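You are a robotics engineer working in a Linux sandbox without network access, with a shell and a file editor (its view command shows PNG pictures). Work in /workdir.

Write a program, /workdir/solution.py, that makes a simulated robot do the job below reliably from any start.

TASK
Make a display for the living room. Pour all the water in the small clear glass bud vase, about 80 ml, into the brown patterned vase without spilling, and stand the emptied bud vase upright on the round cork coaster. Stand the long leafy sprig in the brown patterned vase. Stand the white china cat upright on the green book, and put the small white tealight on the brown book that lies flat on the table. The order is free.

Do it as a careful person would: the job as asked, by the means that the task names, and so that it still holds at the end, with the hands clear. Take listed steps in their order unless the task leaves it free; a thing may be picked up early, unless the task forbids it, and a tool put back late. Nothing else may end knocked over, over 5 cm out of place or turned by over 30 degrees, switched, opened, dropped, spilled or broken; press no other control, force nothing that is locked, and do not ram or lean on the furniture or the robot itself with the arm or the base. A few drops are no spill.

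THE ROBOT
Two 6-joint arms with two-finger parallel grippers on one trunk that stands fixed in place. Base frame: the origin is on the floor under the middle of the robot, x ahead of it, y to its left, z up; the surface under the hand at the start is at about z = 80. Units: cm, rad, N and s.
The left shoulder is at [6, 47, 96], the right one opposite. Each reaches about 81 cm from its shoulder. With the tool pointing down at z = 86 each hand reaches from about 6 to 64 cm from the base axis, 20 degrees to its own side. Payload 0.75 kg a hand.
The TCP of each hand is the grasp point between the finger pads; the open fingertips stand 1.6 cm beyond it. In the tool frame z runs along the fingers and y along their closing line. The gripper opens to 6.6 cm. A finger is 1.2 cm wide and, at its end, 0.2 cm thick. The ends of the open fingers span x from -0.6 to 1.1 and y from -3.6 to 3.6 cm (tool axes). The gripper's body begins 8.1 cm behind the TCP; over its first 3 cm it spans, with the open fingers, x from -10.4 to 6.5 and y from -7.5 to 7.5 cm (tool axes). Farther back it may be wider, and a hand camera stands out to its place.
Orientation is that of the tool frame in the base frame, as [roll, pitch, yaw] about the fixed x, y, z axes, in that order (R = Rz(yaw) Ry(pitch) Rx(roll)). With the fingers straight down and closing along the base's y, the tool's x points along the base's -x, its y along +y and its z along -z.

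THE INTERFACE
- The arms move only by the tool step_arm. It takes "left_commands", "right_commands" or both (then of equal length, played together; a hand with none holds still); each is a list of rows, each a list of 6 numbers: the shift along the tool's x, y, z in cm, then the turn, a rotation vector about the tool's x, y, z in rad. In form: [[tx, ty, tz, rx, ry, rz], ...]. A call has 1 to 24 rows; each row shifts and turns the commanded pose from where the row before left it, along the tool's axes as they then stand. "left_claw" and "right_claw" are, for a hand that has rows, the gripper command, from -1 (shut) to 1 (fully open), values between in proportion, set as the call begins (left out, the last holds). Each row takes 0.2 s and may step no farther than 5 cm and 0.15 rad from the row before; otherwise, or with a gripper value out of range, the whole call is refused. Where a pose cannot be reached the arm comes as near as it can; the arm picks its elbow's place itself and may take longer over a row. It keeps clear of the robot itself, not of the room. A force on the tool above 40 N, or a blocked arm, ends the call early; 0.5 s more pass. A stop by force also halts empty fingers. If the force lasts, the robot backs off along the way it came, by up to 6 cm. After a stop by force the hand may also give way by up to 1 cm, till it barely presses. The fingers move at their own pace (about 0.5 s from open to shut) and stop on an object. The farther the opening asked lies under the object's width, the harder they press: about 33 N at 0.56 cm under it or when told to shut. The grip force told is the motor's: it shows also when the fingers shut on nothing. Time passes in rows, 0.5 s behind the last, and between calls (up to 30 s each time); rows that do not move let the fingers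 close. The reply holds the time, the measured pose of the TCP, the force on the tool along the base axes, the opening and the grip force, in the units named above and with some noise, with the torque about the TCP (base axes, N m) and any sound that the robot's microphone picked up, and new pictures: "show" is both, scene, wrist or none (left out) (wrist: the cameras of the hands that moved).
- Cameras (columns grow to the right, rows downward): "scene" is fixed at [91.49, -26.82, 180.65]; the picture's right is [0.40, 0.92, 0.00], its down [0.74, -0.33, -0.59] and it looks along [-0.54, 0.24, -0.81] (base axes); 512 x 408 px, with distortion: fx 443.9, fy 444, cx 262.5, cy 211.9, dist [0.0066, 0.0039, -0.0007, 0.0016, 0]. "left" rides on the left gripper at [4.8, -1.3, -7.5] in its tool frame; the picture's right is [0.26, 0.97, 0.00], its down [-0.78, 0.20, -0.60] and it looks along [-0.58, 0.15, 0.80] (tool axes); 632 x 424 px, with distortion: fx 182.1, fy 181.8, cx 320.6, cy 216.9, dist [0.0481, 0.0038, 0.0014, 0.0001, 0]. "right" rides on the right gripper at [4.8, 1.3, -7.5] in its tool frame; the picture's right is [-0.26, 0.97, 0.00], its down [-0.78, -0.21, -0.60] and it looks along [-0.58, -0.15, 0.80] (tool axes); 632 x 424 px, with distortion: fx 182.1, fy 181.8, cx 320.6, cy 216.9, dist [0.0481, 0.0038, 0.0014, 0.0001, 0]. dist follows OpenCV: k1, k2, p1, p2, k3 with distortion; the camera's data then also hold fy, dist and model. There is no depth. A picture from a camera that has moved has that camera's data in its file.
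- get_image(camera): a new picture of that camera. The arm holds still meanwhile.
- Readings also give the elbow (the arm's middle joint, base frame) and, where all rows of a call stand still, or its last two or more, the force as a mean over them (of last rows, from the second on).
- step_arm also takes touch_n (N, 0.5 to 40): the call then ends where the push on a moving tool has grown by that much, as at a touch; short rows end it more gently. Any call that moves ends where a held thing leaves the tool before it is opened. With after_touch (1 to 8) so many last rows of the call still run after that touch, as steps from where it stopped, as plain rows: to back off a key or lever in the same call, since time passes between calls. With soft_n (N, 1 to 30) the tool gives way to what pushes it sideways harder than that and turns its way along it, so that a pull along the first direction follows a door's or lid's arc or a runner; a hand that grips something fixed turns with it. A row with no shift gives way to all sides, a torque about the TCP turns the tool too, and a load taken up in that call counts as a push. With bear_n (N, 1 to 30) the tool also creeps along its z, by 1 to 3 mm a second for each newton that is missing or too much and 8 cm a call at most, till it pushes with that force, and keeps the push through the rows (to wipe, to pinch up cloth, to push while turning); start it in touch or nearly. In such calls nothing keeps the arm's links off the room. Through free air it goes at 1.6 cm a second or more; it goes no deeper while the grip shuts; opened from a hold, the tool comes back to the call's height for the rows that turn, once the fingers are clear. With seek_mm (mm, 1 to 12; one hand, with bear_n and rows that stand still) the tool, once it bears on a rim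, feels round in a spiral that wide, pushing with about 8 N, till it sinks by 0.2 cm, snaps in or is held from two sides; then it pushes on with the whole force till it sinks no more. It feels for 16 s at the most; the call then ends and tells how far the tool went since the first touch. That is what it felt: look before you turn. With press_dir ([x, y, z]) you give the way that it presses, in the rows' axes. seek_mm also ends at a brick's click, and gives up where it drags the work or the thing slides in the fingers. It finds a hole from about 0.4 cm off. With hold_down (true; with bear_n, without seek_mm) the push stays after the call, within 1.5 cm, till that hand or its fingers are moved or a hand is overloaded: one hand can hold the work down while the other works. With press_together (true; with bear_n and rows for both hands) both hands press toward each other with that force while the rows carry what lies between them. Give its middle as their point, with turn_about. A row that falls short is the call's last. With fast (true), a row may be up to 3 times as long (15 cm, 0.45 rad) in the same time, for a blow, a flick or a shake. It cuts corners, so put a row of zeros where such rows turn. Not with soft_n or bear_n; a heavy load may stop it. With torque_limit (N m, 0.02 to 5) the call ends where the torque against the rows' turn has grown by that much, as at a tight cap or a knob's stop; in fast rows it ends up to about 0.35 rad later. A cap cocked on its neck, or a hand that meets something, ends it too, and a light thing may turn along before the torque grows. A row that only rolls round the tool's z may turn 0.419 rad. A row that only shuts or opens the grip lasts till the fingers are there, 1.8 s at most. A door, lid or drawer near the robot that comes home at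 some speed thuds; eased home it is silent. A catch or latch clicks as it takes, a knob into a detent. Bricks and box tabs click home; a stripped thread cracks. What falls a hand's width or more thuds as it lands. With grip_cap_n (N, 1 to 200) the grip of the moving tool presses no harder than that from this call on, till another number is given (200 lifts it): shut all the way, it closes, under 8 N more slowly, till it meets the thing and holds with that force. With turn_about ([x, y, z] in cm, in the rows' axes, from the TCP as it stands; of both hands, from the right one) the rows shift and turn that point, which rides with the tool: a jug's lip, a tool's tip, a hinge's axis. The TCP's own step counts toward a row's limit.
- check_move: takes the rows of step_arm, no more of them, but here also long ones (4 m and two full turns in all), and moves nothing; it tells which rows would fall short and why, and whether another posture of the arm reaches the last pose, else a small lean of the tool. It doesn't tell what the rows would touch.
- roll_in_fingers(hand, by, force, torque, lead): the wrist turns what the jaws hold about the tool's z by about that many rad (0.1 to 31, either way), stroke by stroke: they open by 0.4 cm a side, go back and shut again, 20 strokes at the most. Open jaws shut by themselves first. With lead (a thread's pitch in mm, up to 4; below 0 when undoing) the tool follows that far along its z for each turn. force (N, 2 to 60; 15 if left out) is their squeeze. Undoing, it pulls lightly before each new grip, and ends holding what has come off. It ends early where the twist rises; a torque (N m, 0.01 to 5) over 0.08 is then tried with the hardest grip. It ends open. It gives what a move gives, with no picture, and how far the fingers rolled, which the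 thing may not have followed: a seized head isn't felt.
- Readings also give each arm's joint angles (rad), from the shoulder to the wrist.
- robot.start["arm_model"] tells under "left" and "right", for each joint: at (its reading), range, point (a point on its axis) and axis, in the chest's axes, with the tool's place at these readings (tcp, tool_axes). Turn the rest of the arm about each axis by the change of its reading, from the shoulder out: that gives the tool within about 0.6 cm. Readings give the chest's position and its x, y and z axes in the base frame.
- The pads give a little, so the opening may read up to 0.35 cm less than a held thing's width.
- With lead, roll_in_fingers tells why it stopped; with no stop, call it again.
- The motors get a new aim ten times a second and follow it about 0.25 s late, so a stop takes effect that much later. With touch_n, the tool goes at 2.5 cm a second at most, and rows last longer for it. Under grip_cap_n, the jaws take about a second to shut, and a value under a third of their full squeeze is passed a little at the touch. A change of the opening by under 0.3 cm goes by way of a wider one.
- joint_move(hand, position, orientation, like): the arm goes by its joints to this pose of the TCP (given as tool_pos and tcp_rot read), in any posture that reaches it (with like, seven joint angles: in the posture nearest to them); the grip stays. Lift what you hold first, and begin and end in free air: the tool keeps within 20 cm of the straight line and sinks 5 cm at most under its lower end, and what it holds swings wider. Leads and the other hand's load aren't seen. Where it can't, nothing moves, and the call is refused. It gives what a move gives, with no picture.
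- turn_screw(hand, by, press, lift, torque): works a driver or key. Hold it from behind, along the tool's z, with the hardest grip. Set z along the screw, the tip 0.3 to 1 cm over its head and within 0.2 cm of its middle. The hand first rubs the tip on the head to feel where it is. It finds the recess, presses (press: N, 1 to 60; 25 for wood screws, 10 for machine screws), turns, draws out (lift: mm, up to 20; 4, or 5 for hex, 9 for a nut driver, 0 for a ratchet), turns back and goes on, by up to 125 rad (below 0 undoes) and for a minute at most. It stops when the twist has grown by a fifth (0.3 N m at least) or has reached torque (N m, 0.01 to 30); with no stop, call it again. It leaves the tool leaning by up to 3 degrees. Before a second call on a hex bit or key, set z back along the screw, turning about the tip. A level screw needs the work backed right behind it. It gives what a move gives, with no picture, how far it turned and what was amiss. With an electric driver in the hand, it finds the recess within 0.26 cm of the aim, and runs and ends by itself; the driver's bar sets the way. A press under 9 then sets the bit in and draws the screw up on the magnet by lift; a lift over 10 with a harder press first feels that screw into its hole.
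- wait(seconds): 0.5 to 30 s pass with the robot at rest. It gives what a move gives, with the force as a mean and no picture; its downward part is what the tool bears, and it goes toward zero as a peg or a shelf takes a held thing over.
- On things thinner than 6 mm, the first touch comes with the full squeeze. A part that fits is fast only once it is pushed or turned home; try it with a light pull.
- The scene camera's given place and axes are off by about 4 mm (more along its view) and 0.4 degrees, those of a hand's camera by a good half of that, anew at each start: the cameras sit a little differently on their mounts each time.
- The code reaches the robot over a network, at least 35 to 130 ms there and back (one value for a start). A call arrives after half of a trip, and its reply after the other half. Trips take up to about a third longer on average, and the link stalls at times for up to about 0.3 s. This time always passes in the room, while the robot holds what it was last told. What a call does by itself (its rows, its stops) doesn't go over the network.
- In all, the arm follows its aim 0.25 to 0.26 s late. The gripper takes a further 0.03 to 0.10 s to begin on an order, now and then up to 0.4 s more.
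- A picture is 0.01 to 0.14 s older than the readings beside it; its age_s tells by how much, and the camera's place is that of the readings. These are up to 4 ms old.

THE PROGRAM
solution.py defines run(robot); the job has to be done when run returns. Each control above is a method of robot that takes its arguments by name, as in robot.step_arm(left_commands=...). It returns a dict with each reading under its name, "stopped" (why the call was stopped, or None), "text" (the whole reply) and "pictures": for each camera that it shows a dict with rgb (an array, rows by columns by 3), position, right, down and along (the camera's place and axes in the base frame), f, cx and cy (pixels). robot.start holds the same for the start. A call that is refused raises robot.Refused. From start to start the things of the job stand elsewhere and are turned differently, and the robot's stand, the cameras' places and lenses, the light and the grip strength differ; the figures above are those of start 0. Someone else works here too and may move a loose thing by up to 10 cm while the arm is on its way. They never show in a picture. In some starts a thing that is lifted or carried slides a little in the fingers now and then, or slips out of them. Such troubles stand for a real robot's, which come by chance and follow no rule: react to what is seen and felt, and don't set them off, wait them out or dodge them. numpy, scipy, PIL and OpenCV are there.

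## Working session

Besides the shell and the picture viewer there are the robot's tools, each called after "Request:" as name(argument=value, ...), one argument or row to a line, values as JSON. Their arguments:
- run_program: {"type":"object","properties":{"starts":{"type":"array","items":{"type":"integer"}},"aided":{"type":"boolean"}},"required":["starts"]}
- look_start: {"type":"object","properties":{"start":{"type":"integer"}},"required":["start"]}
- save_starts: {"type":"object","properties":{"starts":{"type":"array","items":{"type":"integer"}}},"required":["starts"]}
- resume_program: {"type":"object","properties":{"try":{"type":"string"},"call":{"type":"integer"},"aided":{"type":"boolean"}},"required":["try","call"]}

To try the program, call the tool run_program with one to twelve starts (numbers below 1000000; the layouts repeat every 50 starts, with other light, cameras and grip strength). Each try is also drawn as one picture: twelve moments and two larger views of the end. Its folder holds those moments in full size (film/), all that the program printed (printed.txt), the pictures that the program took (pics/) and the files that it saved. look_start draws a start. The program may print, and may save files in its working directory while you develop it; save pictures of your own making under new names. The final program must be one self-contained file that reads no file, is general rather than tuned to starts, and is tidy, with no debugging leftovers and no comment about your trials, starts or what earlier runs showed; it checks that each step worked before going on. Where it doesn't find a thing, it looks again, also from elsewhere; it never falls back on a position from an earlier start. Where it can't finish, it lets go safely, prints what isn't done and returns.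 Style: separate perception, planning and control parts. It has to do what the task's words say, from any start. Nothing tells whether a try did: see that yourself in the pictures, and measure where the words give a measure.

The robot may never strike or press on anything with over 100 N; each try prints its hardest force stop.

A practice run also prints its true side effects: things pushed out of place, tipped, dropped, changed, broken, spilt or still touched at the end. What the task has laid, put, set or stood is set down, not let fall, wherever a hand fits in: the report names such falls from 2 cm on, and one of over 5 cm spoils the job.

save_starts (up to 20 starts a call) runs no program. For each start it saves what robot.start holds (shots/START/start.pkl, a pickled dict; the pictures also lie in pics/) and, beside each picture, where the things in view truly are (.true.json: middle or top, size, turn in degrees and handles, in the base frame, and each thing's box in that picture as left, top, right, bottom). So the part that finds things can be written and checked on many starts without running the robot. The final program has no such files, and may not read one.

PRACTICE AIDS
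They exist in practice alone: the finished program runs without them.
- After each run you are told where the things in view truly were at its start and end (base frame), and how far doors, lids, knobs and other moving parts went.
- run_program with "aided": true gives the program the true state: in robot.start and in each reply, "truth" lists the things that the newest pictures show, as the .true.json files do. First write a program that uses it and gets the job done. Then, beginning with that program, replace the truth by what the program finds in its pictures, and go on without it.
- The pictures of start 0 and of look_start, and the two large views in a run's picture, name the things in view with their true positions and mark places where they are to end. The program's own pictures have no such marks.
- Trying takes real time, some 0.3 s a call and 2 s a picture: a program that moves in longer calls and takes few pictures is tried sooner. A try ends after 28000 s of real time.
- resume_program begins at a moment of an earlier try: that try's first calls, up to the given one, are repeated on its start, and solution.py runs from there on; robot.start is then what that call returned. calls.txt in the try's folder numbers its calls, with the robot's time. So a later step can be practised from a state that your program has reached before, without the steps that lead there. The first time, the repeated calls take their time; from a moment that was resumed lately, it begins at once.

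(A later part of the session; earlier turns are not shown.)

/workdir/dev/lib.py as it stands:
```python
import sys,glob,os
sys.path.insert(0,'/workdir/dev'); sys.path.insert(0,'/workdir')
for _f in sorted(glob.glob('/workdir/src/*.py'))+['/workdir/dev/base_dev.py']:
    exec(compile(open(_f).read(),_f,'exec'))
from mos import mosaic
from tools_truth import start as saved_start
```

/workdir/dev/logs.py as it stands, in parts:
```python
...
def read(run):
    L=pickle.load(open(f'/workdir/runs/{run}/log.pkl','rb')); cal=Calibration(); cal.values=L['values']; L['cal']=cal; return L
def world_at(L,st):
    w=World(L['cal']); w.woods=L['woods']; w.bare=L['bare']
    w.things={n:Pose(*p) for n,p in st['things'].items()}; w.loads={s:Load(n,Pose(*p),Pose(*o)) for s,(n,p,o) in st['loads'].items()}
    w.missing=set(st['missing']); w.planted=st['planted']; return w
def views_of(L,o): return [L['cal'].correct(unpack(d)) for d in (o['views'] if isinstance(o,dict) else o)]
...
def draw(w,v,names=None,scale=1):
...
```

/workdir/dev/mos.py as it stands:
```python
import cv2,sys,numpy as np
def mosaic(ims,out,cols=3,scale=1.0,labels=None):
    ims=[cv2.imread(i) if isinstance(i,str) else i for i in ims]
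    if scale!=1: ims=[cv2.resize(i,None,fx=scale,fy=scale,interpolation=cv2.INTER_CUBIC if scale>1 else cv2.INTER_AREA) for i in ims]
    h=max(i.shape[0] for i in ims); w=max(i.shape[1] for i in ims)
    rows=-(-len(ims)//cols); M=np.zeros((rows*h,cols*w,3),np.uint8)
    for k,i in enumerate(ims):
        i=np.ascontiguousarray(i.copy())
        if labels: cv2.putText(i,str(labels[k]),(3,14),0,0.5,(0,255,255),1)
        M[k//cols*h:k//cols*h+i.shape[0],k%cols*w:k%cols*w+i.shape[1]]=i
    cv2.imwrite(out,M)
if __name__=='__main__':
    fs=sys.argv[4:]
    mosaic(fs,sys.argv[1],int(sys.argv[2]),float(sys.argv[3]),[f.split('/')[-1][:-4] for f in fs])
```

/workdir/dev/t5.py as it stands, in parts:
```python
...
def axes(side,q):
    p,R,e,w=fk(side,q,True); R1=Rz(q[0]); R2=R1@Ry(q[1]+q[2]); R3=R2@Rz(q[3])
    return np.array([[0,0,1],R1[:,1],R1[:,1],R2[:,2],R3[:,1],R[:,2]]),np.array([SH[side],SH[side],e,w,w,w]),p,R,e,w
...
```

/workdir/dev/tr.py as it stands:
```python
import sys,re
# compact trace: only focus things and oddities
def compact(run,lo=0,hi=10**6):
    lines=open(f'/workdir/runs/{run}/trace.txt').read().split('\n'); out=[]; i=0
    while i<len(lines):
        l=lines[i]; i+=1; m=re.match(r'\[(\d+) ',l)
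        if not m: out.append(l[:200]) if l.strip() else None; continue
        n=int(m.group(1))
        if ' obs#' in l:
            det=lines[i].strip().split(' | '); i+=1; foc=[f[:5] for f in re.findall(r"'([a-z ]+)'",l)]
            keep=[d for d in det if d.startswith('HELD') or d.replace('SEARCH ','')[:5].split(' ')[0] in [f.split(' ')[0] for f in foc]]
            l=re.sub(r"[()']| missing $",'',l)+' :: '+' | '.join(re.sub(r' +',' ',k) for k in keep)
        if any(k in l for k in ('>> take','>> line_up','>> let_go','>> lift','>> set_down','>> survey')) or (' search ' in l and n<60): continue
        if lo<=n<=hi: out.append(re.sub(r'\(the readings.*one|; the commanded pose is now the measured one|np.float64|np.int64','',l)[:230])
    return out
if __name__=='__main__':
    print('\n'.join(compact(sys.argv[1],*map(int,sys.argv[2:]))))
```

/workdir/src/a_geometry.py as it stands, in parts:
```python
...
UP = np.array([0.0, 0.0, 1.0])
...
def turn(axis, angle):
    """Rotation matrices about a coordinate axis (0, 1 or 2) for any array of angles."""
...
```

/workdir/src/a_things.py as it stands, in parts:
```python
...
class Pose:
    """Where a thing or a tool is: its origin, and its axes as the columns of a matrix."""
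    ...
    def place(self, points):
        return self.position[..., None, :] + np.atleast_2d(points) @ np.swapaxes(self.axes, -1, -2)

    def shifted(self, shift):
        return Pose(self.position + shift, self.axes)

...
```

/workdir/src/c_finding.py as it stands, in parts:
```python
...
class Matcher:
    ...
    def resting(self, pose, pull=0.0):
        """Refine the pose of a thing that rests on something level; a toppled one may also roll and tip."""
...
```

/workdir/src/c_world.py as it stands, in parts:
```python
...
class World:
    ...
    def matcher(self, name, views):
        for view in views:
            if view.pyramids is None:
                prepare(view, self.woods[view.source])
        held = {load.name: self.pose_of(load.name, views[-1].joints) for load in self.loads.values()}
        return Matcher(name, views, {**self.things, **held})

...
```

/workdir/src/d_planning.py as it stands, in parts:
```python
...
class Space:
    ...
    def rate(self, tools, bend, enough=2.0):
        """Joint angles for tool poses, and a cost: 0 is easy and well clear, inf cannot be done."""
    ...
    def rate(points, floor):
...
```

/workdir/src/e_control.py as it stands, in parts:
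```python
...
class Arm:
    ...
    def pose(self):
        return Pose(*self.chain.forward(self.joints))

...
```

```bash
cd /workdir; cat src/c_world.py; sed -n 1,400p src/c_finding.py | head -340
```

```text
# =====================================================================================
# Perception: what is known of the things
# =====================================================================================

# The score from which a match counts as the thing near where it was, in the order in which they are looked for.
FOUND = {"vase": 0.38, "green book": 0.42, "brown book": 0.36, "cat": 0.28, "tealight": 0.5, "coaster": 0.36,
         "sprig": 0.34, "bud vase": 0.3}
# The score from which it counts anywhere on the table.
SURE = {"vase": 0.45, "green book": 0.53, "brown book": 0.42, "cat": 0.38, "tealight": 0.6, "coaster": 0.46,
        "sprig": 0.44, "bud vase": 0.3}
# The score from which a match counts as the thing lying on its side.
FALLEN = {"vase": 0.31, "cat": 0.34, "bud vase": 0.3}
# The share of the first score which is enough just where the thing is expected.
FAINT = 0.6
WATER_LINE = 0.39
LEAVES_SEEN = 0.18
NEARBY = 13.0
WORK_AREA = (24.0, 72.0), (-56.0, 52.0)
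GOALS = {"cat": "green book", "tealight": "brown book", "bud vase": "coaster"}


@dataclass
class Load:
    """A thing in the fingers: its pose in tool axes, and the pose from which it was picked up."""

    name: str
    pose: Pose
    origin: Pose


class World:
    """Where the things rest, how the held ones sit in the fingers, and which ones have gone missing."""

    def __init__(self, calibration):
        self.calibration = calibration
        self.things, self.loads, self.missing = {}, {}, set(FOUND)
        self.woods, self.bare, self.planted = {}, None, False

    def learn(self, views):
        """Take in the first pictures of the table: its colour, its bare places and the things on it."""
        self.woods = {source: wood_colour([view for view in views if view.source == source])
                      for source in ("scene",) + SIDES}
        self.bare = self.bare_spots(views)
        for name in FOUND:
            self.search(name, views)

    def holder(self, name):
        return next((side for side, load in self.loads.items() if load.name == name), None)

    def tool(self, side, joints):
        return Pose(*self.calibration.chains[side].forward(joints[side]))

    def pose_of(self, name, joints):
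        side = self.holder(name)
        return self.things[name] if side is None else self.tool(side, joints) * self.loads[side].pose

    def matcher(self, name, views):
        for view in views:
            if view.pyramids is None:
                prepare(view, self.woods[view.source])
        held = {load.name: self.pose_of(load.name, views[-1].joints) for load in self.loads.values()}
        return Matcher(name, views, {**self.things, **held})

    def top_of(self, name):
        """The middle of the upper side of a book, the coaster or the vase."""
        return self.things[name].position + (BOOK[2] if name in BOOKS else ROUND[name][-1, 0]) * UP

    def over(self, support, points, margin=0.0):
        """Which of the points lie over a book or the coaster, by a margin."""
        local = self.things[support].inverse().place(points)[:, :2]
        if support in BOOKS:
            return np.all(np.abs(local) < BOOK[:2] / 2 - margin, 1)
        return norm(local) < ROUND[support][-1, 1] - margin

    def levels(self, name, points):
        """The height at which a thing would rest under each of the points."""
        levels = np.full(len(points), TABLE)
        for support in () if name in GOALS.values() else GOALS.values():
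            if support in self.things and support not in self.missing:
                levels[self.over(support, points)] = self.top_of(support)[2]
        return levels

    def spots(self, name, reach):
        """Places where a thing could rest within reach of where it was, or anywhere if that isn't known."""
        spots = level_grid(*WORK_AREA, 1.5 if name in BOOKS else 0.8, TABLE).reshape(-1, 3)
        if name in self.things and np.isfinite(reach):
            distances = norm((spots - anchor(name, self.things[name]))[:, :2])
            spots = spots[distances < distances.min() + reach]
        for other, room in () if name in GOALS.values() else (("vase", 6.0), ("cat", 3.0), ("tealight", 3.0)):
            if other != name and other in self.things and other not in self.missing:
                spots = spots[norm((spots - anchor(other, self.things[other]))[:, :2]) > room]
        spots[:, 2] = self.levels(name, spots)
        return spots

    def search(self, name, views, reach=np.inf):
        """Look for a missing thing; tell whether it was found."""
        like = self.things[name] if np.isfinite(reach) else None
        sighting = self.matcher(name, views).search(self.spots(name, reach), SURE[name], like)
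        needed = (SURE if like is None else FOUND)[name]
        if name in FALLEN and like is not None and sighting.score < SURE[name]:
            fallen = self.matcher(name, views).search_fallen(self.spots(name, reach))
            if fallen.score >= max(FALLEN[name], sighting.score + 0.05):
                sighting, needed = fallen, FALLEN[name]
        if sighting.score >= needed:
            self.things[name] = sighting.pose
            self.missing.discard(name)
        return name not in self.missing

    def follow(self, name, views, measure):
        """Check that a resting thing is still there, else find it nearby. With `measure`, refine its pose."""
        matcher, plain, faint = self.matcher(name, views), FOUND[name], FAINT * FOUND[name]
        here = matcher.resting(self.things[name], pull=0.08)
        if here.score < (plain + 0.08 if measure else faint) and here.shown > 0.3:
            there = matcher.search(self.spots(name, NEARBY), SURE[name], self.things[name])
            if there.score > max(plain, here.score + 0.12) and there.shown > 0.3:
                here, measure = there, True
            elif here.score < faint:
                self.missing.add(name)
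        if here.score >= plain:
            self.missing.discard(name)
        if measure and here.score >= faint and here.shown > 0.3:
            self.things[name] = here.pose

    def follow_load(self, side, views):
        """Measure how a held thing sits in the fingers."""
        load, tool = self.loads[side], self.tool(side, views[-1].joints)
        widest = 1.8 if toppled(load.name, load.origin) else 0.6 if load.name == "sprig" else 0.25
        sighting = self.matcher(load.name, views).held(tool * load.pose, tool, widest)
        if sighting.score >= FAINT * FOUND[load.name]:
            load.pose = tool.inverse() * sighting.pose
            self.missing.discard(load.name)
        else:
            self.missing.add(load.name)

    def observe(self, views, focus):
        """Check everything against new pictures, measure the things in `focus`, and tell how far any has moved."""
        before = {**self.things, **{load.name: load.pose for load in self.loads.values()}}
        for side, load in self.loads.items():
            if load.name in focus:
                self.follow_load(side, views)
        for name in self.things:
            self.follow(name, views, name in focus)
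        after = {**self.things, **{load.name: load.pose for load in self.loads.values()}}
        return max(apart(name, before[name], after[name]) for name in before)

    def drop(self, side, joints):
        """Note that a load has left the fingers: it is missing, somewhere under the hand."""
        name, origin = self.loads[side].name, self.loads[side].origin
        pose = self.pose_of(name, joints)
        del self.loads[side]
        if self.holder(name) is None:
            middle = surface(name).mean(0)
            fallen = origin.shifted((pose.place(middle) - origin.place(middle))[0] * [1, 1, 0])
            spot = anchor(name, fallen)
            self.things[name] = fallen.shifted((self.levels(name, spot[None])[0] - spot[2]) * UP)
            self.missing.add(name)
            if name == "sprig":
                self.planted = norm((pose.position - self.things["vase"].position)[:2]) < 5

    def lies(self, name):
        return name in self.things and toppled(name, self.things[name])

    def at_goal(self, name):
        """Whether a thing was last seen upright, well within the thing that it belongs on."""
        if name not in self.things or GOALS[name] not in self.things or name in self.missing or self.lies(name):
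            return False
        foot = self.things[name].position
        return bool(self.over(GOALS[name], foot, 3.0)[0]) and abs(foot[2] - self.top_of(GOALS[name])[2]) < 0.3

    def water_line(self, views):
        """How plainly the pictures show a water level in the held bud vase."""
        pose = self.pose_of("bud vase", views[-1].joints)
        levels = standing(pose.place(np.arange(2.0, 4.5, 0.15)[:, None] * UP))
        ring = circle(None, 0.0, BUD[:, 1].max() - 2 * GLASS_WALL, 32)
        return self.matcher("bud vase", views).rate(levels, 0.15, lambda *_: [ring])[0].max()

    def stem_in_vase(self, joints):
        """Whether the held sprig's stem passes through the vase's mouth."""
        mouth = self.pose_of("sprig", joints).inverse().place(self.top_of("vase"))[0]
        return norm(mouth[:2]) < VASE_MOUTH

    def leaves_over_vase(self, views):
        """How plainly two pictures agree that the sprig's leaves stand out of the vase."""
        middle = self.top_of("vase") + (LEAVES[:, 2].mean() - VASE_DEPTH) * UP
        spots = standing(level_grid(*(middle[:2, None] + [-5.6, 5.7]), 0.5, middle[2]).reshape(-1, 3))
        column = Marks("leaf", np.linspace(-3, 3, 7)[:, None] * UP, None, 1 / 7)
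        scores = [self.matcher("sprig", [view]).rate(spots, 0.4, lambda *_: [column])[0] for view in views]
        return np.sort(scores, 0)[-min(2, len(views))].max()

    def bare_spots(self, views):
        """Places on the table where the pictures show nothing but wood, away from its edges."""
        grid = level_grid(*WORK_AREA, 1.0, TABLE)
        wood = np.zeros(grid.shape[:2], np.uint8)
        for view in views:
            pixels = view.project(grid)
            tone = sample(colours(view.rgb) - self.woods[view.source], pixels)
            wood += (norm(tone) < 0.09) & (sample(view.free, pixels, False) > 0)
        roomy = cv2.erode((wood > 0).astype(np.uint8), np.ones((9, 9), np.uint8), borderValue=0)
        return grid[::2, ::2][roomy[::2, ::2] > 0]


# =====================================================================================
# Perception: finding a thing by matching its outline and colour in several pictures
# =====================================================================================

# Colours against that of the table's wood, as logs: brightness, red over green, green over blue.
COLOUR_WEIGHTS = np.array([0.25, 1.0, 1.0], np.float32)
TINTS = {name: COLOUR_WEIGHTS * np.array(tint, np.float32) for name, tint in {
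    "white": (0.4, -0.24, -0.27), "china": (0.08, -0.2, -0.19), "paler": (0.2, -0.01, -0.1),
    "cork": (0.3, -0.01, 0.06), "shade": (-1.1, 0.06, 0.18), "leaf": (-0.45, -0.43, 0.18),
    "stem": (-0.5, -0.1, 0.05), "green book": (-0.15, -0.4, 0.0), "brown book": (-0.3, 0.13, 0.02)}.items()}
LEVELS = 5


def colours(rgb):
    red, green, blue = np.moveaxis(np.log(blur(rgb.astype(np.float32), 0.7) + 8), -1, 0)
    return np.stack([(red + green + blue) / 3, red - green, green - blue], -1) * COLOUR_WEIGHTS


def wood_colour(views):
    """The colour that most of the table has in these pictures."""
    grid = level_grid((33, 62), (-26, 20), 1.0, TABLE)
    found = [sample(colours(view.rgb), view.project(grid))[sample(view.free, view.project(grid), False) > 0]
             for view in views]
    return np.median(np.concatenate(found), 0)


class Pyramid:
    """An image at several degrees of blur, laid side by side so that one look-up serves them all."""

    def __init__(self, image):
        levels = [image]
        for _ in range(LEVELS - 1):
            levels.append(cv2.pyrDown(levels[-1]))
        self.starts = np.r_[0, np.cumsum([level.shape[1] + 2 for level in levels[:-1]])]
        self.sheet = np.concatenate([cv2.copyMakeBorder(level, 0, len(image) - len(level), 0, 2, cv2.BORDER_REPLICATE)
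                                     for level in levels], 1)

    def sample(self, pixels, spread):
        level = np.clip(np.log2(spread / 0.9), 0, LEVELS - 1).astype(int)
        scaled = pixels / 2.0**level[..., None]
        scaled[..., 0] += self.starts[level]
        return sample(self.sheet, scaled)


def prepare(view, wood):
    """Give a view its pyramids: of the colours, and of the direction of lines as a doubled angle."""
    image = colours(view.rgb) - wood
    gy, gx = np.gradient(image * np.float32([4, 0.7, 0.7]), axis=(0, 1))
    strength = (gx * gx + gy * gy).sum(-1, keepdims=True) + 0.02**2
    lines = np.stack([(gx * gx - gy * gy).sum(-1), 2 * (gx * gy).sum(-1)], -1) / strength
    view.pyramids = Pyramid(image), Pyramid(blur(lines, 0.7))
    return view


@dataclass
class Marks:
    """Where a thing should show in a picture, in its own axes.

    With a tint and tangents they are edges that have the tint on their left; with only a tint,
    spots of that colour; with only tangents, lines of any colour.
    """

    tint: str
    points: np.ndarray
    tangents: np.ndarray = None
    weights: np.ndarray = 1.0


def circle(tint, height, radius, count, weight=1.0):
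    outward = heading(np.linspace(0, 2 * np.pi, count, endpoint=False))
    return Marks(tint, radius * outward + height * UP, np.cross(UP, outward), weight / count)


def disc(tint, height, radius, weight=1.0):
    return Marks(tint, rings(np.array([[height, radius / 2], [height, radius]]), 5), None, weight / 10)


def polyline(tint, corners, spacing, weight=1.0):
    steps = np.diff(corners, axis=0)
    gone = np.r_[0, np.cumsum(norm(steps))]
    at = np.arange(spacing / 2, gone[-1], spacing)
    piece = np.searchsorted(gone, at) - 1
    tangents = unit(steps)[piece]
    return Marks(tint, corners[piece] + (at - gone[piece])[:, None] * tangents, tangents, weight / len(at))


def profile_outline(profile, eyes, spacing, weight=1.0):
    """The two flanks of a round thing as seen from each eye."""
    heights = np.arange(profile[0, 0] + spacing / 2, profile[-1, 0], spacing)
    radii = np.interp(heights, *profile.T)
    slopes = np.gradient(radii, heights)
    cosines = (radii - slopes * (heights - eyes[:, 2:])) / np.maximum(norm(eyes[:, :2]), 1e-3)[:, None]
    angles = np.arccos(np.clip(cosines, -1, 1))
    outward = heading(bearing(eyes)[:, None] + np.concatenate([angles, -angles], 1))
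    heights, radii, slopes, cosines = (np.tile(v, 2) for v in (heights, radii, slopes, cosines))
    points = radii[:, None] * outward + heights[:, None] * UP
    tangents = unit(np.cross(outward - slopes[:, None] * UP, points - eyes[:, None]))
    return Marks(None, points, tangents, weight / len(heights) * np.sqrt(np.clip(1 - cosines**2, 0, 1)))


def balls_outline(tint, balls, eye, weight=1.0):
    """The outline of a cluster of balls as seen from one eye."""
    centres, radii = balls[:, None, :3], balls[:, None, 3:]
    rays = unit(centres - eye)
    across = unit(np.cross(rays, [0.3, 0.1, 0.95]))
    angles = np.linspace(0, 2 * np.pi, 14, endpoint=False)[:, None]
    outward = np.cos(angles) * across + np.sin(angles) * np.cross(rays, across)
    points = (centres + radii * outward).reshape(-1, 3)
    gaps = norm(np.cross(unit(points - eye)[:, None], balls[:, :3] - eye)) - balls[:, 3]
    own = np.repeat(np.arange(len(balls)), len(angles))
    gaps[np.arange(len(points)), own] = 0
    keep = gaps.min(1) > -0.02
    tangents, lengths = np.cross(outward, rays).reshape(-1, 3)[keep], balls[own[keep], 3]
    return Marks(tint, points[keep], tangents, weight * lengths / lengths.sum())


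def stem_outline(tint, eye, width, weight=1.0):
    """Both sides of the bare stem, and the lack of them beyond its end."""
    along = np.r_[np.arange(-2.75, 3, 0.5), np.arange(3.5, BARE_STEM, 1.0)]
    across = unit(np.cross(UP, eye))
    weights = np.where(along < 0, -0.5, 1.0) * weight / (2 * len(along))
    return Marks(tint, np.concatenate([along[:, None] * UP + side * width * across for side in (1, -1)]),
                 np.repeat([UP, -UP], len(along), 0), np.tile(weights, 2))


def anchor(name, pose):
    """The spot, on what a thing rests on, over which its gist lies."""
    if toppled(name, pose):
        points = pose.place(surface(name))
        return at_height(points.mean(0), points[:, 2].min())
    return pose.place(LEAVES.mean(0))[0] - STEM_HEIGHT * UP if name == "sprig" else pose.position


def gist(name, eyes, blur_size):
    """Marks that show a thing from afar and do not depend on how it is turned."""
    if name == "bud vase":
        return [profile_outline(BUD, eyes, 1.5), circle(None, *BUD[-1], 8, 0.6), circle(None, *BUD[1], 10, 0.4)]
    if name == "vase":
        return [circle("shade", VASE[-1, 0], VASE_MOUTH, 10, 0.5), disc("shade", VASE[-1, 0], 1.2, 0.5)]
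    if name == "cat":
        return [Marks("white", np.linspace(3.5, 9, 6)[:, None] * UP, None, 1 / 6)]
    if name == "sprig":
        return [disc("leaf", 0.5, 2.2)]
    if name in BOOKS:
        return [disc(name, BOOK[2], 6.5)]
    tint, (height, radius) = "white" if name == "tealight" else "cork", ROUND[name][-1]
    return [circle(tint, height, radius, 10, 0.6), disc(tint, height, 0.6 * radius, 0.4)]


def sketch(name, eyes, blur_size):
    """Marks that are quick to rate and tell roughly how a thing lies."""
    if name == "cat":
        return [Marks("china", CAT[:, :3], None, 1 / len(CAT))]
    return [profile_outline(ROUND[name], eyes, 1.2)]


def outline(name, eyes, blur_size):
    """All the marks of a thing; `eyes` are the camera's places in its axes, one for each pose tried."""
    eye = eyes.mean(0)
    if name == "bud vase":
        wall = BUD - [0, GLASS_WALL / 2]
        return [profile_outline(wall, eyes, 0.5), circle(None, *BUD[-1], 16, 0.4), circle(None, *wall[1], 24, 0.2)]
    if name == "vase":
        return [circle("shade", VASE[-1, 0], VASE_MOUTH, 24, 0.7), disc("shade", VASE[-1, 0], 1.2, 0.2),
                profile_outline(VASE, eyes, 0.8, 0.6)]
    if name == "cat":
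        edges = balls_outline("paler", CAT, eye, 0.45)
        return [edges, replace(edges, tint=None), Marks("china", CAT[::3, :3], None, 0.1 / len(CAT[::3]))]
    if name == "sprig":
        # The leaves pass for a flat shape only from their broad side and not from too near.
        facing = min(1.0, 2 * abs(unit(eye - LEAVES.mean(0))[1])) * min(1.0, norm(eye - LEAVES).min() / 15)**2
        return [stem_outline("stem", eye, np.hypot(STEM_RADIUS, 0.8 * blur_size), 0.45),
                stem_outline(None, eye, STEM_RADIUS, 0.25),
                polyline("leaf", LEAVES if eye[1] < 0 else LEAVES[::-1], 0.7, 0.4 * facing),
                Marks("leaf", 0.5 * (LEAVES + LEAVES.mean(0)), None, 0.1 * facing / len(LEAVES))]
    if name in BOOKS:
        corners = BOOK * [[0.5, 0.5, 1], [-0.5, 0.5, 1], [-0.5, -0.5, 1], [0.5, -0.5, 1], [0.5, 0.5, 1]]
        return [polyline(name, corners, 1.5, 0.45), polyline(None, corners, 1.5, 0.45), disc(name, BOOK[2], 6.5, 0.1)]
    if name == "tealight":
        return [circle("white", *TEALIGHT[-1], 24, 0.75), disc("white", *TEALIGHT[-1] * [1, 0.6], 0.25)]
    return [circle("cork", *COASTER[-1], 24, 0.45), circle(None, *COASTER[-1], 24, 0.45),
            disc("cork", *COASTER[-1] * [1, 0.6], 0.1)]


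def evidence(view, horizon, marks, poses, tolerance):
    """For each pose: how much one picture speaks for the marks, and how much of them it shows."""
    points = poses.place(marks.points)
    pixels, size = view.project(points), view.pixel_size(points)
    spread = np.maximum(tolerance / size, 1.2)
    distance = norm(points - view.position)
    weights = marks.weights / (1 + (size / 0.25)**2)
    tones, lines = view.pyramids
    if marks.tangents is None:
        tint = TINTS[marks.tint]
        value = 1.2 * np.exp(-1.7 * ((tones.sample(pixels, spread) - tint)**2).sum(-1) / (tint @ tint)) - 0.2
        probes = [pixels]
    else:
        along = unit(view.project(poses.place(marks.points + 0.05 * marks.tangents)) - pixels)
        left = along[..., ::-1] * [1, -1]
        probes = [pixels + spread[..., None] * left, pixels - spread[..., None] * left]
        if marks.tint is None:
            doubled = np.stack([left[..., 0]**2 - left[..., 1]**2, 2 * left[..., 0] * left[..., 1]], -1)
            value = (lines.sample(pixels, spread) * doubled).sum(-1)
        else:
            tint, step = TINTS[marks.tint], tones.sample(probes[0], spread) - tones.sample(probes[1], spread)
            value = step @ unit(tint) / np.sqrt((step**2).sum(-1) + 0.4 * (tint @ tint))
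    for probe in probes:
        weights = weights * (sample(horizon, probe, False) > distance)
    return (weights * value).sum(-1), np.maximum(weights, 0).sum(-1)


@dataclass
class Sighting:
    """A thing's likeliest pose; `score` is near 1 for a perfect match, `shown` counts whole good views of it."""

    pose: Pose
    score: float
    shown: float


class Matcher:
    """Rates poses of one thing against some pictures, in which other things may hide it."""

    def __init__(self, name, views, others):
        self.name, self.views = name, views
        self.horizons = [view.horizon.copy() for view in views]
        for view, horizon in zip(views, self.horizons):
            for other, pose in others.items():
                if other != name and (other in ("vase", "cat", "sprig") or (other, name) == ("bud vase", "coaster")):
                    view.hide(horizon, pose.place(LEAVES if other == "sprig" else surface(other)), 1)

    def rate(self, poses, tolerance, marks_of=outline):
        """Score and `shown` for many poses, which may be off by about `tolerance`."""
        total, shown = np.zeros((2, len(poses.position)))
        for view, horizon in zip(self.views, self.horizons):
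            eyes = poses.inverse().place(view.position)[:, 0]
            blur_size = max(tolerance, 1.2 * view.pixel_size(poses.position.mean(0)))
            for marks in marks_of(self.name, eyes, blur_size):
                found = evidence(view, horizon, marks, poses, tolerance)
                total, shown = total + found[0], shown + found[1]
        return total / (shown + 0.15), shown

    def climb(self, vary, start, pull, tolerances=(0.5, 0.25, 0.12, 0.06)):
        """Climb to the best pose. `vary` makes poses from rows of numbers, each about a shift in cm.

        `pull` holds the numbers near their start where the pictures say little about them.
        """
        moves = np.stack(combinations(*[[0, -1, 1]] * len(start)), -1)
        moves, values = moves[np.abs(moves).sum(1) <= 2], np.array(start, float)
        for tolerance in tolerances:
            for _ in range(6):
                tried = values + 0.7 * tolerance * moves
                scores, shown = self.rate(vary(tried), max(tolerance, 0.1))
                best = np.argmax(scores - (pull * (tried - start)**2).sum(1))
                values = tried[best]
                if best == 0:
                    break
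        return Sighting(vary(values[None])[0], scores[best], shown[best])

    def resting(self, pose, pull=0.0):
        """Refine the pose of a thing that rests on something level; a toppled one may also roll and tip."""
        own = surface(self.name)
        points = pose.place(own)
        pivot = points.mean(0)
        lever = norm((points - pivot)[:, :2]).mean()

        def vary(rows):
            x, y, yaw, roll, pitch = np.pad(rows, [(0, 0), (0, 5 - rows.shape[1])]).T
            spin = from_rotvec(np.c_[roll, pitch, yaw] / lever)
            poses = Pose(pivot + np.c_[x, y, 0 * x] + spin @ (pose.position - pivot), spin @ pose.axes)
            return poses.shifted((points[:, 2].min() - poses.place(own)[..., 2].min(1))[:, None] * UP)

        return self.climb(vary, np.zeros(5 if toppled(self.name, pose) else 2 if self.name in ROUND else 3), pull)

    def held(self, pose, tool, widest):
        """Refine the pose of a held thing, which may have slid along its axis and swung by `widest` in the jaws."""
        lever, stiffness = (15.0, 0.15) if self.name == "sprig" else (8.0, 0.03)
        pivot, closing, along = tool.place(PAD)[0], tool.axes[:, 1], pose.axes[:, 2]
        ways = np.array([unit(np.cross(closing, along)), closing, along])

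        def vary(rows):
            tip = from_rotvec(rows[:, 3:] @ ways[:2] / lever)
            return Pose(pivot, tip) * pose.shifted(rows[:, :3] @ ways - pivot)

        pull, steps = np.array([0.08, 0.08, 0.015, stiffness, 0.015]), round(widest * lever)
        groups = [np.stack(combinations([0], [0], np.arange(-4.5, 1.6, 0.75), [0], [swung]), -1)
                  for swung in range(-steps, steps + 1)]
        seeds, fits = np.concatenate(groups), np.concatenate([self.rate(vary(group), 0.5)[0] for group in groups])
        seed = seeds[(fits - np.minimum(0.05, 0.1 * (pull * seeds**2).sum(1))).argmax()]
        kept = self.climb(vary, 0 * seed, pull)
        slid = self.climb(vary, seed, pull) if seed.any() else kept
        return slid if slid.score > kept.score + 0.03 else kept

    def guesses(self, spot):
        """Poses that put the thing's gist near a spot, in groups that are turned alike."""
        if self.name in ROUND:
            reach, step, yaws = 0.6, 0.6, [0.0]
        elif self.name in BOOKS:
            reach, step, yaws = 3.0, 1.0, degrees(0, 180, 7.5)
        elif self.name == "cat":
            reach, step, yaws = 1.6, 0.8, degrees(0, 360, 20)
        else:
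            reach, step, yaws = 2.4, 0.8, degrees(0, 360, 5)
        spots = spot + level_grid((-reach, reach + 0.1), (-reach, reach + 0.1), step, 0).reshape(-1, 3)
        groups = [standing(spots, yaw) for yaw in yaws]
        if self.name == "sprig":
            lying = Pose(np.array([0, LEAVES[:, 2].mean(), STEM_HEIGHT]), turn(0, np.pi / 2))
            return [group * lying for group in groups]
        return groups

    def search(self, spots, enough, like=None):
        """The best match at the likeliest few of some spots, or at any of them if turned `like` a known pose."""
        scores = self.rate(standing(spots), 0.6, gist)[0]
        sightings = []
        if like is not None:
            shifted = Pose(spots + (like.position - anchor(self.name, like)), np.tile(like.axes, (len(spots), 1, 1)))
            sightings.append(self.resting(shifted[self.rate(shifted, 0.6)[0].argmax()]))
        for _ in range(6 if like is None else 3):
            spot = spots[scores.argmax()]
            fits, group = max(((self.rate(group, 0.6)[0], group) for group in self.guesses(spot)),
                              key=lambda rated: rated[0].max())
            pose = group[fits.argmax()]
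            sides_up = [pose, pose * standing(np.zeros(3), np.pi)] if self.name == "sprig" else [pose]
            sightings += [self.resting(start) for start in sides_up]
            best = max(sightings, key=lambda sighting: sighting.score)
            scores[norm(spots - spot) < (8 if self.name in BOOKS + ("sprig",) else 3)] = -1
            if best.score >= enough or scores.max() < 0.5 * best.score:
                break
        return best

    def search_fallen(self, spots):
        """The best match for a thing that lies on its side at one of some spots."""
        groups = [standing(spots, yaw) * lying for lying in lying_poses(self.name) for yaw in degrees(0, 360, 15)]
        starts = [group[self.rate(group, 0.7, sketch)[0].argmax()] for group in groups]
        starts.sort(key=lambda start: -self.rate(start[None], 0.7)[0][0])
        return max((self.resting(start) for start in starts[:6]), key=lambda sighting: sighting.score)
```

```bash
cd /workdir; python3 dev/tr.py 030_start45 | cut -c1-330 | head -40; cat dev/logs.py; cat dev/pv.py
```

```text
[55 356s] calibration True [-0.01 -0.05  0.2   0.38 -0.84  0.86] [-1.14 -0.15 -0.45  3.52  0.35  1.5 ]
[55 356s] >> move tealight
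[55 356s] >> pick tealight to_goal tealight_grasps
[61 391s] obs#0 tealight, shift 0.13 missing {vase} :: vase 0.07/1.2/0.3 | SEARCH vase 0.28/0.9 at [ 40.13 -18.58 80. ] | teali 0.69/1.4/0.1
[65 394s] obs#1 tealight, shift 0.04 missing {vase} :: vase 0.06/1.6/0.2 | SEARCH vase 0.20/1.0 at [ 41.78 -21.69 80. ] | teali 0.66/1.2/0.0
[67 398s] reach_for True opening 3.63 q [ 0.96  0.48  1.77 -0.1   0.65  0.25]
[73 407s] obs#2 tealight, brown book shift 0.27 missing {vase} :: HELD teali 0.57/0.8/0.1 d=[ 0.07 0.02 -0.12] r=[-0.25 -1.48 -0. ] | vase 0.04/1.5/0.2 | SEARCH vase 0.11/1.7 at [34.7 -3.83 80. ] | brown 0.39/0.9/0.3 | SEARCH brow
[79 412s] obs#3 tealight, brown book shift 0.02 missing {vase} :: HELD teali 0.54/0.8/0.0 d=[0.01 0.01 0. ] r=[ 0.41 -0.44 -0.01] | vase 0.04/1.5/0.1 | SEARCH vase 0.11/1.7 at [34.66 -3.83 80. ] | brown 0.38/0.9/0.0 | SEARCH brown
[86 421s] obs#4 tealight, shift 0.16 missing {vase} :: vase 0.05/1.5/0.3 | SEARCH vase 0.11/1.7 at [34.62 -3.91 80. ] | teali 0.62/1.3/0.2
[89 430s] >> pour
[92 430s] search vase True SEARCH vase 0.12/1.4 at [44.18 -8.48 80.  ] | FALLEN vase 0.47/1.4 at [45.29 -1.16 85.65] axis [ 0.08 -0.99 -0.07]
[92 430s] >> pick vase to_origin rim_grasps
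[92 430s] TROUBLE no grasp on the vase is within reach @ choose_arm < pick < stand_up < pour < empty_bud_vase
[92 430s] >> recover
[92 430s] >> review
[95 430s] obs#6  shift 0.00 :: 
[95 430s] >> pour
[95 430s] >> pick vase to_origin rim_grasps
[95 430s] TROUBLE no grasp on the vase is within reach @ choose_arm < pick < stand_up < pour < empty_bud_vase
[95 430s] >> recover
[95 430s] >> review
[98 430s] obs#7  shift 0.00 :: 
[98 430s] >> pour
[98 430s] >> pick vase to_origin rim_grasps
[98 430s] TROUBLE no grasp on the vase is within reach @ choose_arm < pick < stand_up < pour < empty_bud_vase
[98 430s] >> recover
[98 430s] >> review
[101 430s] obs#8  shift 0.00 :: 
[101 430s] >> pour
[101 430s] >> pick vase to_origin rim_grasps
[101 430s] TROUBLE no grasp on the vase is within reach @ choose_arm < pick < stand_up < pour < empty_bud_vase
[101 430s] >> recover
[101 430s] >> review
[104 430s] obs#9  shift 0.00 :: 
[104 430s] >> pour
[104 430s] >> pick vase to_origin rim_grasps
[104 430s] TROUBLE no grasp on the vase is within reach @ choose_arm < pick < stand_up < pour < empty_bud_vase
[104 430s] >> recover
[104 430s] >> review
[107 430s] obs#10  shift 0.00 :: 
from lib import *
import copy
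def read(run):
    L=pickle.load(open(f'/workdir/runs/{run}/log.pkl','rb')); cal=Calibration(); cal.values=L['values']; L['cal']=cal; return L
def world_at(L,st):
    w=World(L['cal']); w.woods=L['woods']; w.bare=L['bare']
    w.things={n:Pose(*p) for n,p in st['things'].items()}; w.loads={s:Load(n,Pose(*p),Pose(*o)) for s,(n,p,o) in st['loads'].items()}
    w.missing=set(st['missing']); w.planted=st['planted']; return w
def views_of(L,o): return [L['cal'].correct(unpack(d)) for d in (o['views'] if isinstance(o,dict) else o)]
def gamma(im,g=0.75): return (255*(im/255.)**g).astype(np.uint8)
def draw(w,v,names=None,scale=1):
    im=cv2.resize(gamma(v.rgb),None,fx=scale,fy=scale,interpolation=cv2.INTER_CUBIC)
    for n in names or list(w.things)+[l.name for l in w.loads.values()]:
        p=w.pose_of(n,v.joints); eyes=p.inverse().place(v.position)
        for m in outline(n,eyes,0.1):
            if m.tangents is None: continue
            pts=p.place(m.points[0] if m.points.ndim==3 else m.points)
            for u in v.project(pts):
                if np.abs(u).max()<2000: cv2.circle(im,tuple(np.rint((u+0.5)*scale-0.5).astype(int).tolist()),0 if scale<2 else 1,(255,0,255),-1)
    return im
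def job_at(L,k,when='after'):
    o=L['obs'][k]; start={}
    for c in L['calls'][:o['n']]: start.update(c[2])
    job=Job(type('R',(),dict(start=start,Refused=Exception))); job.rig.calibration=L['cal']; job.world=world_at(L,o[when]); job.planner=Planner(job.arms,job.world); return job
if __name__=='__main__':
    L=read(sys.argv[1]); ims=[]
    srcs=sys.argv[3].split(',') if len(sys.argv)>3 else CAMERAS
    for k in sys.argv[2].split(','):
        o=L['obs'][int(k)]; w=world_at(L,o['after'])
        for v in views_of(L,o):
            if v.source in srcs:
                im=draw(w,v,[] if len(sys.argv)>5 else None) if len(sys.argv)<=5 else gamma(v.rgb); cv2.putText(im,f'{k} {v.source} {o["focus"]}',(5,18),0,0.5,(255,255,0),1); ims.append(im[...,::-1])
    mosaic(ims,'/workdir/view/a.png',int(sys.argv[4]) if len(sys.argv)>4 else 3)
import cv2,glob,os,sys
from mos import mosaic
run,sel=sys.argv[1],[int(x) for x in sys.argv[2].split(',')]
ims=[]
for n in sel:
    f=glob.glob(f'/workdir/runs/{run}/pics/{n:03d}_*.png')[0]
    im=cv2.imread(f); im=(255*(im/255.)**0.75).astype('uint8'); cv2.putText(im,os.path.basename(f),(5,18),0,0.6,(0,255,255),1); ims.append(im)
mosaic(ims,'/workdir/view/a.png',int(sys.argv[3]) if len(sys.argv)>3 else 3)
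```

View /workdir/runs/030_start45/film.png

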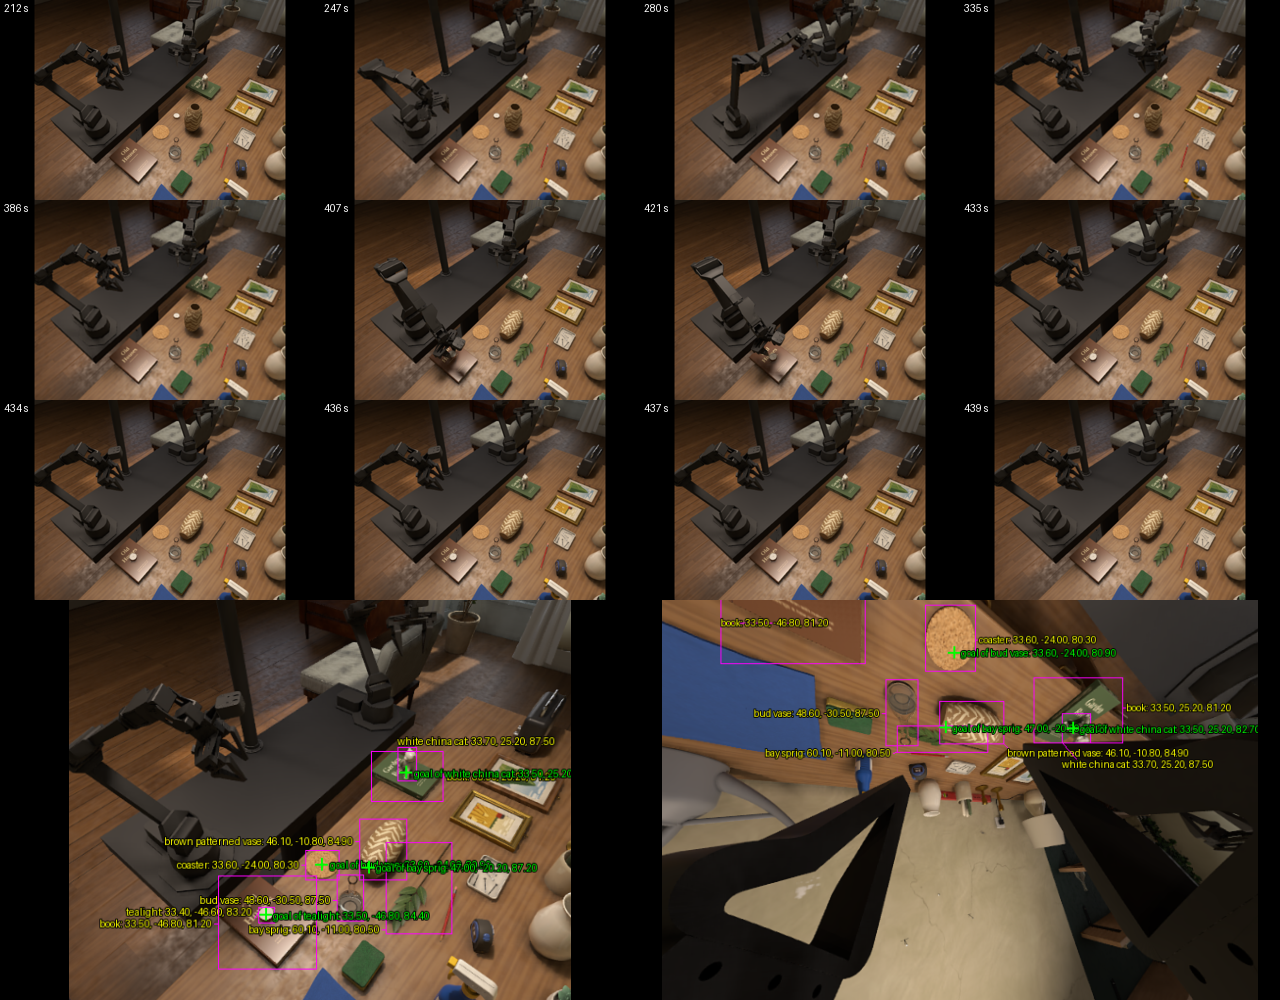

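```bash
cd /workdir/dev; export OMP_NUM_THREADS=1 OPENBLAS_NUM_THREADS=1; cat > t9.py <<'E'
from logs import *
L=read(sys.argv[1]); o=L['obs'][int(sys.argv[2])]; w=world_at(L,o['after']); vs=views_of(L,o)
p=w.things['vase']; mid=p.place(9.5*UP)[0]
flip=Pose(mid,turn(2,np.pi))*p.shifted(-mid)
m=w.matcher('vase',vs)
for nm,q in (('found',p),('flip',flip)):
    s=m.resting(q); print(nm,s.score,s.shown,s.pose.position,s.pose.axes[:,2],[round(w.matcher('vase',[v]).rate(s.pose[None],0.1)[0][0],2) for v in vs])
ims=[draw(w,v,['vase'])[...,::-1] for v in vs]
mosaic(ims,'/workdir/view/a.png',3)
E
python3 t9.py 030_start45 5
```

```text
found 0.47007276144042937 1.3998019401381654 [45.29 -1.16 85.65] [ 0.08 -0.99 -0.07] [np.float64(0.41), np.float64(0.41), np.float64(0.26)]
flip 0.3623462671546439 1.5860095015653055 [ 46.87 -20.01  83.91] [-0.08  0.99  0.11] [np.float64(0.19), np.float64(0.28), np.float64(0.51)]
```

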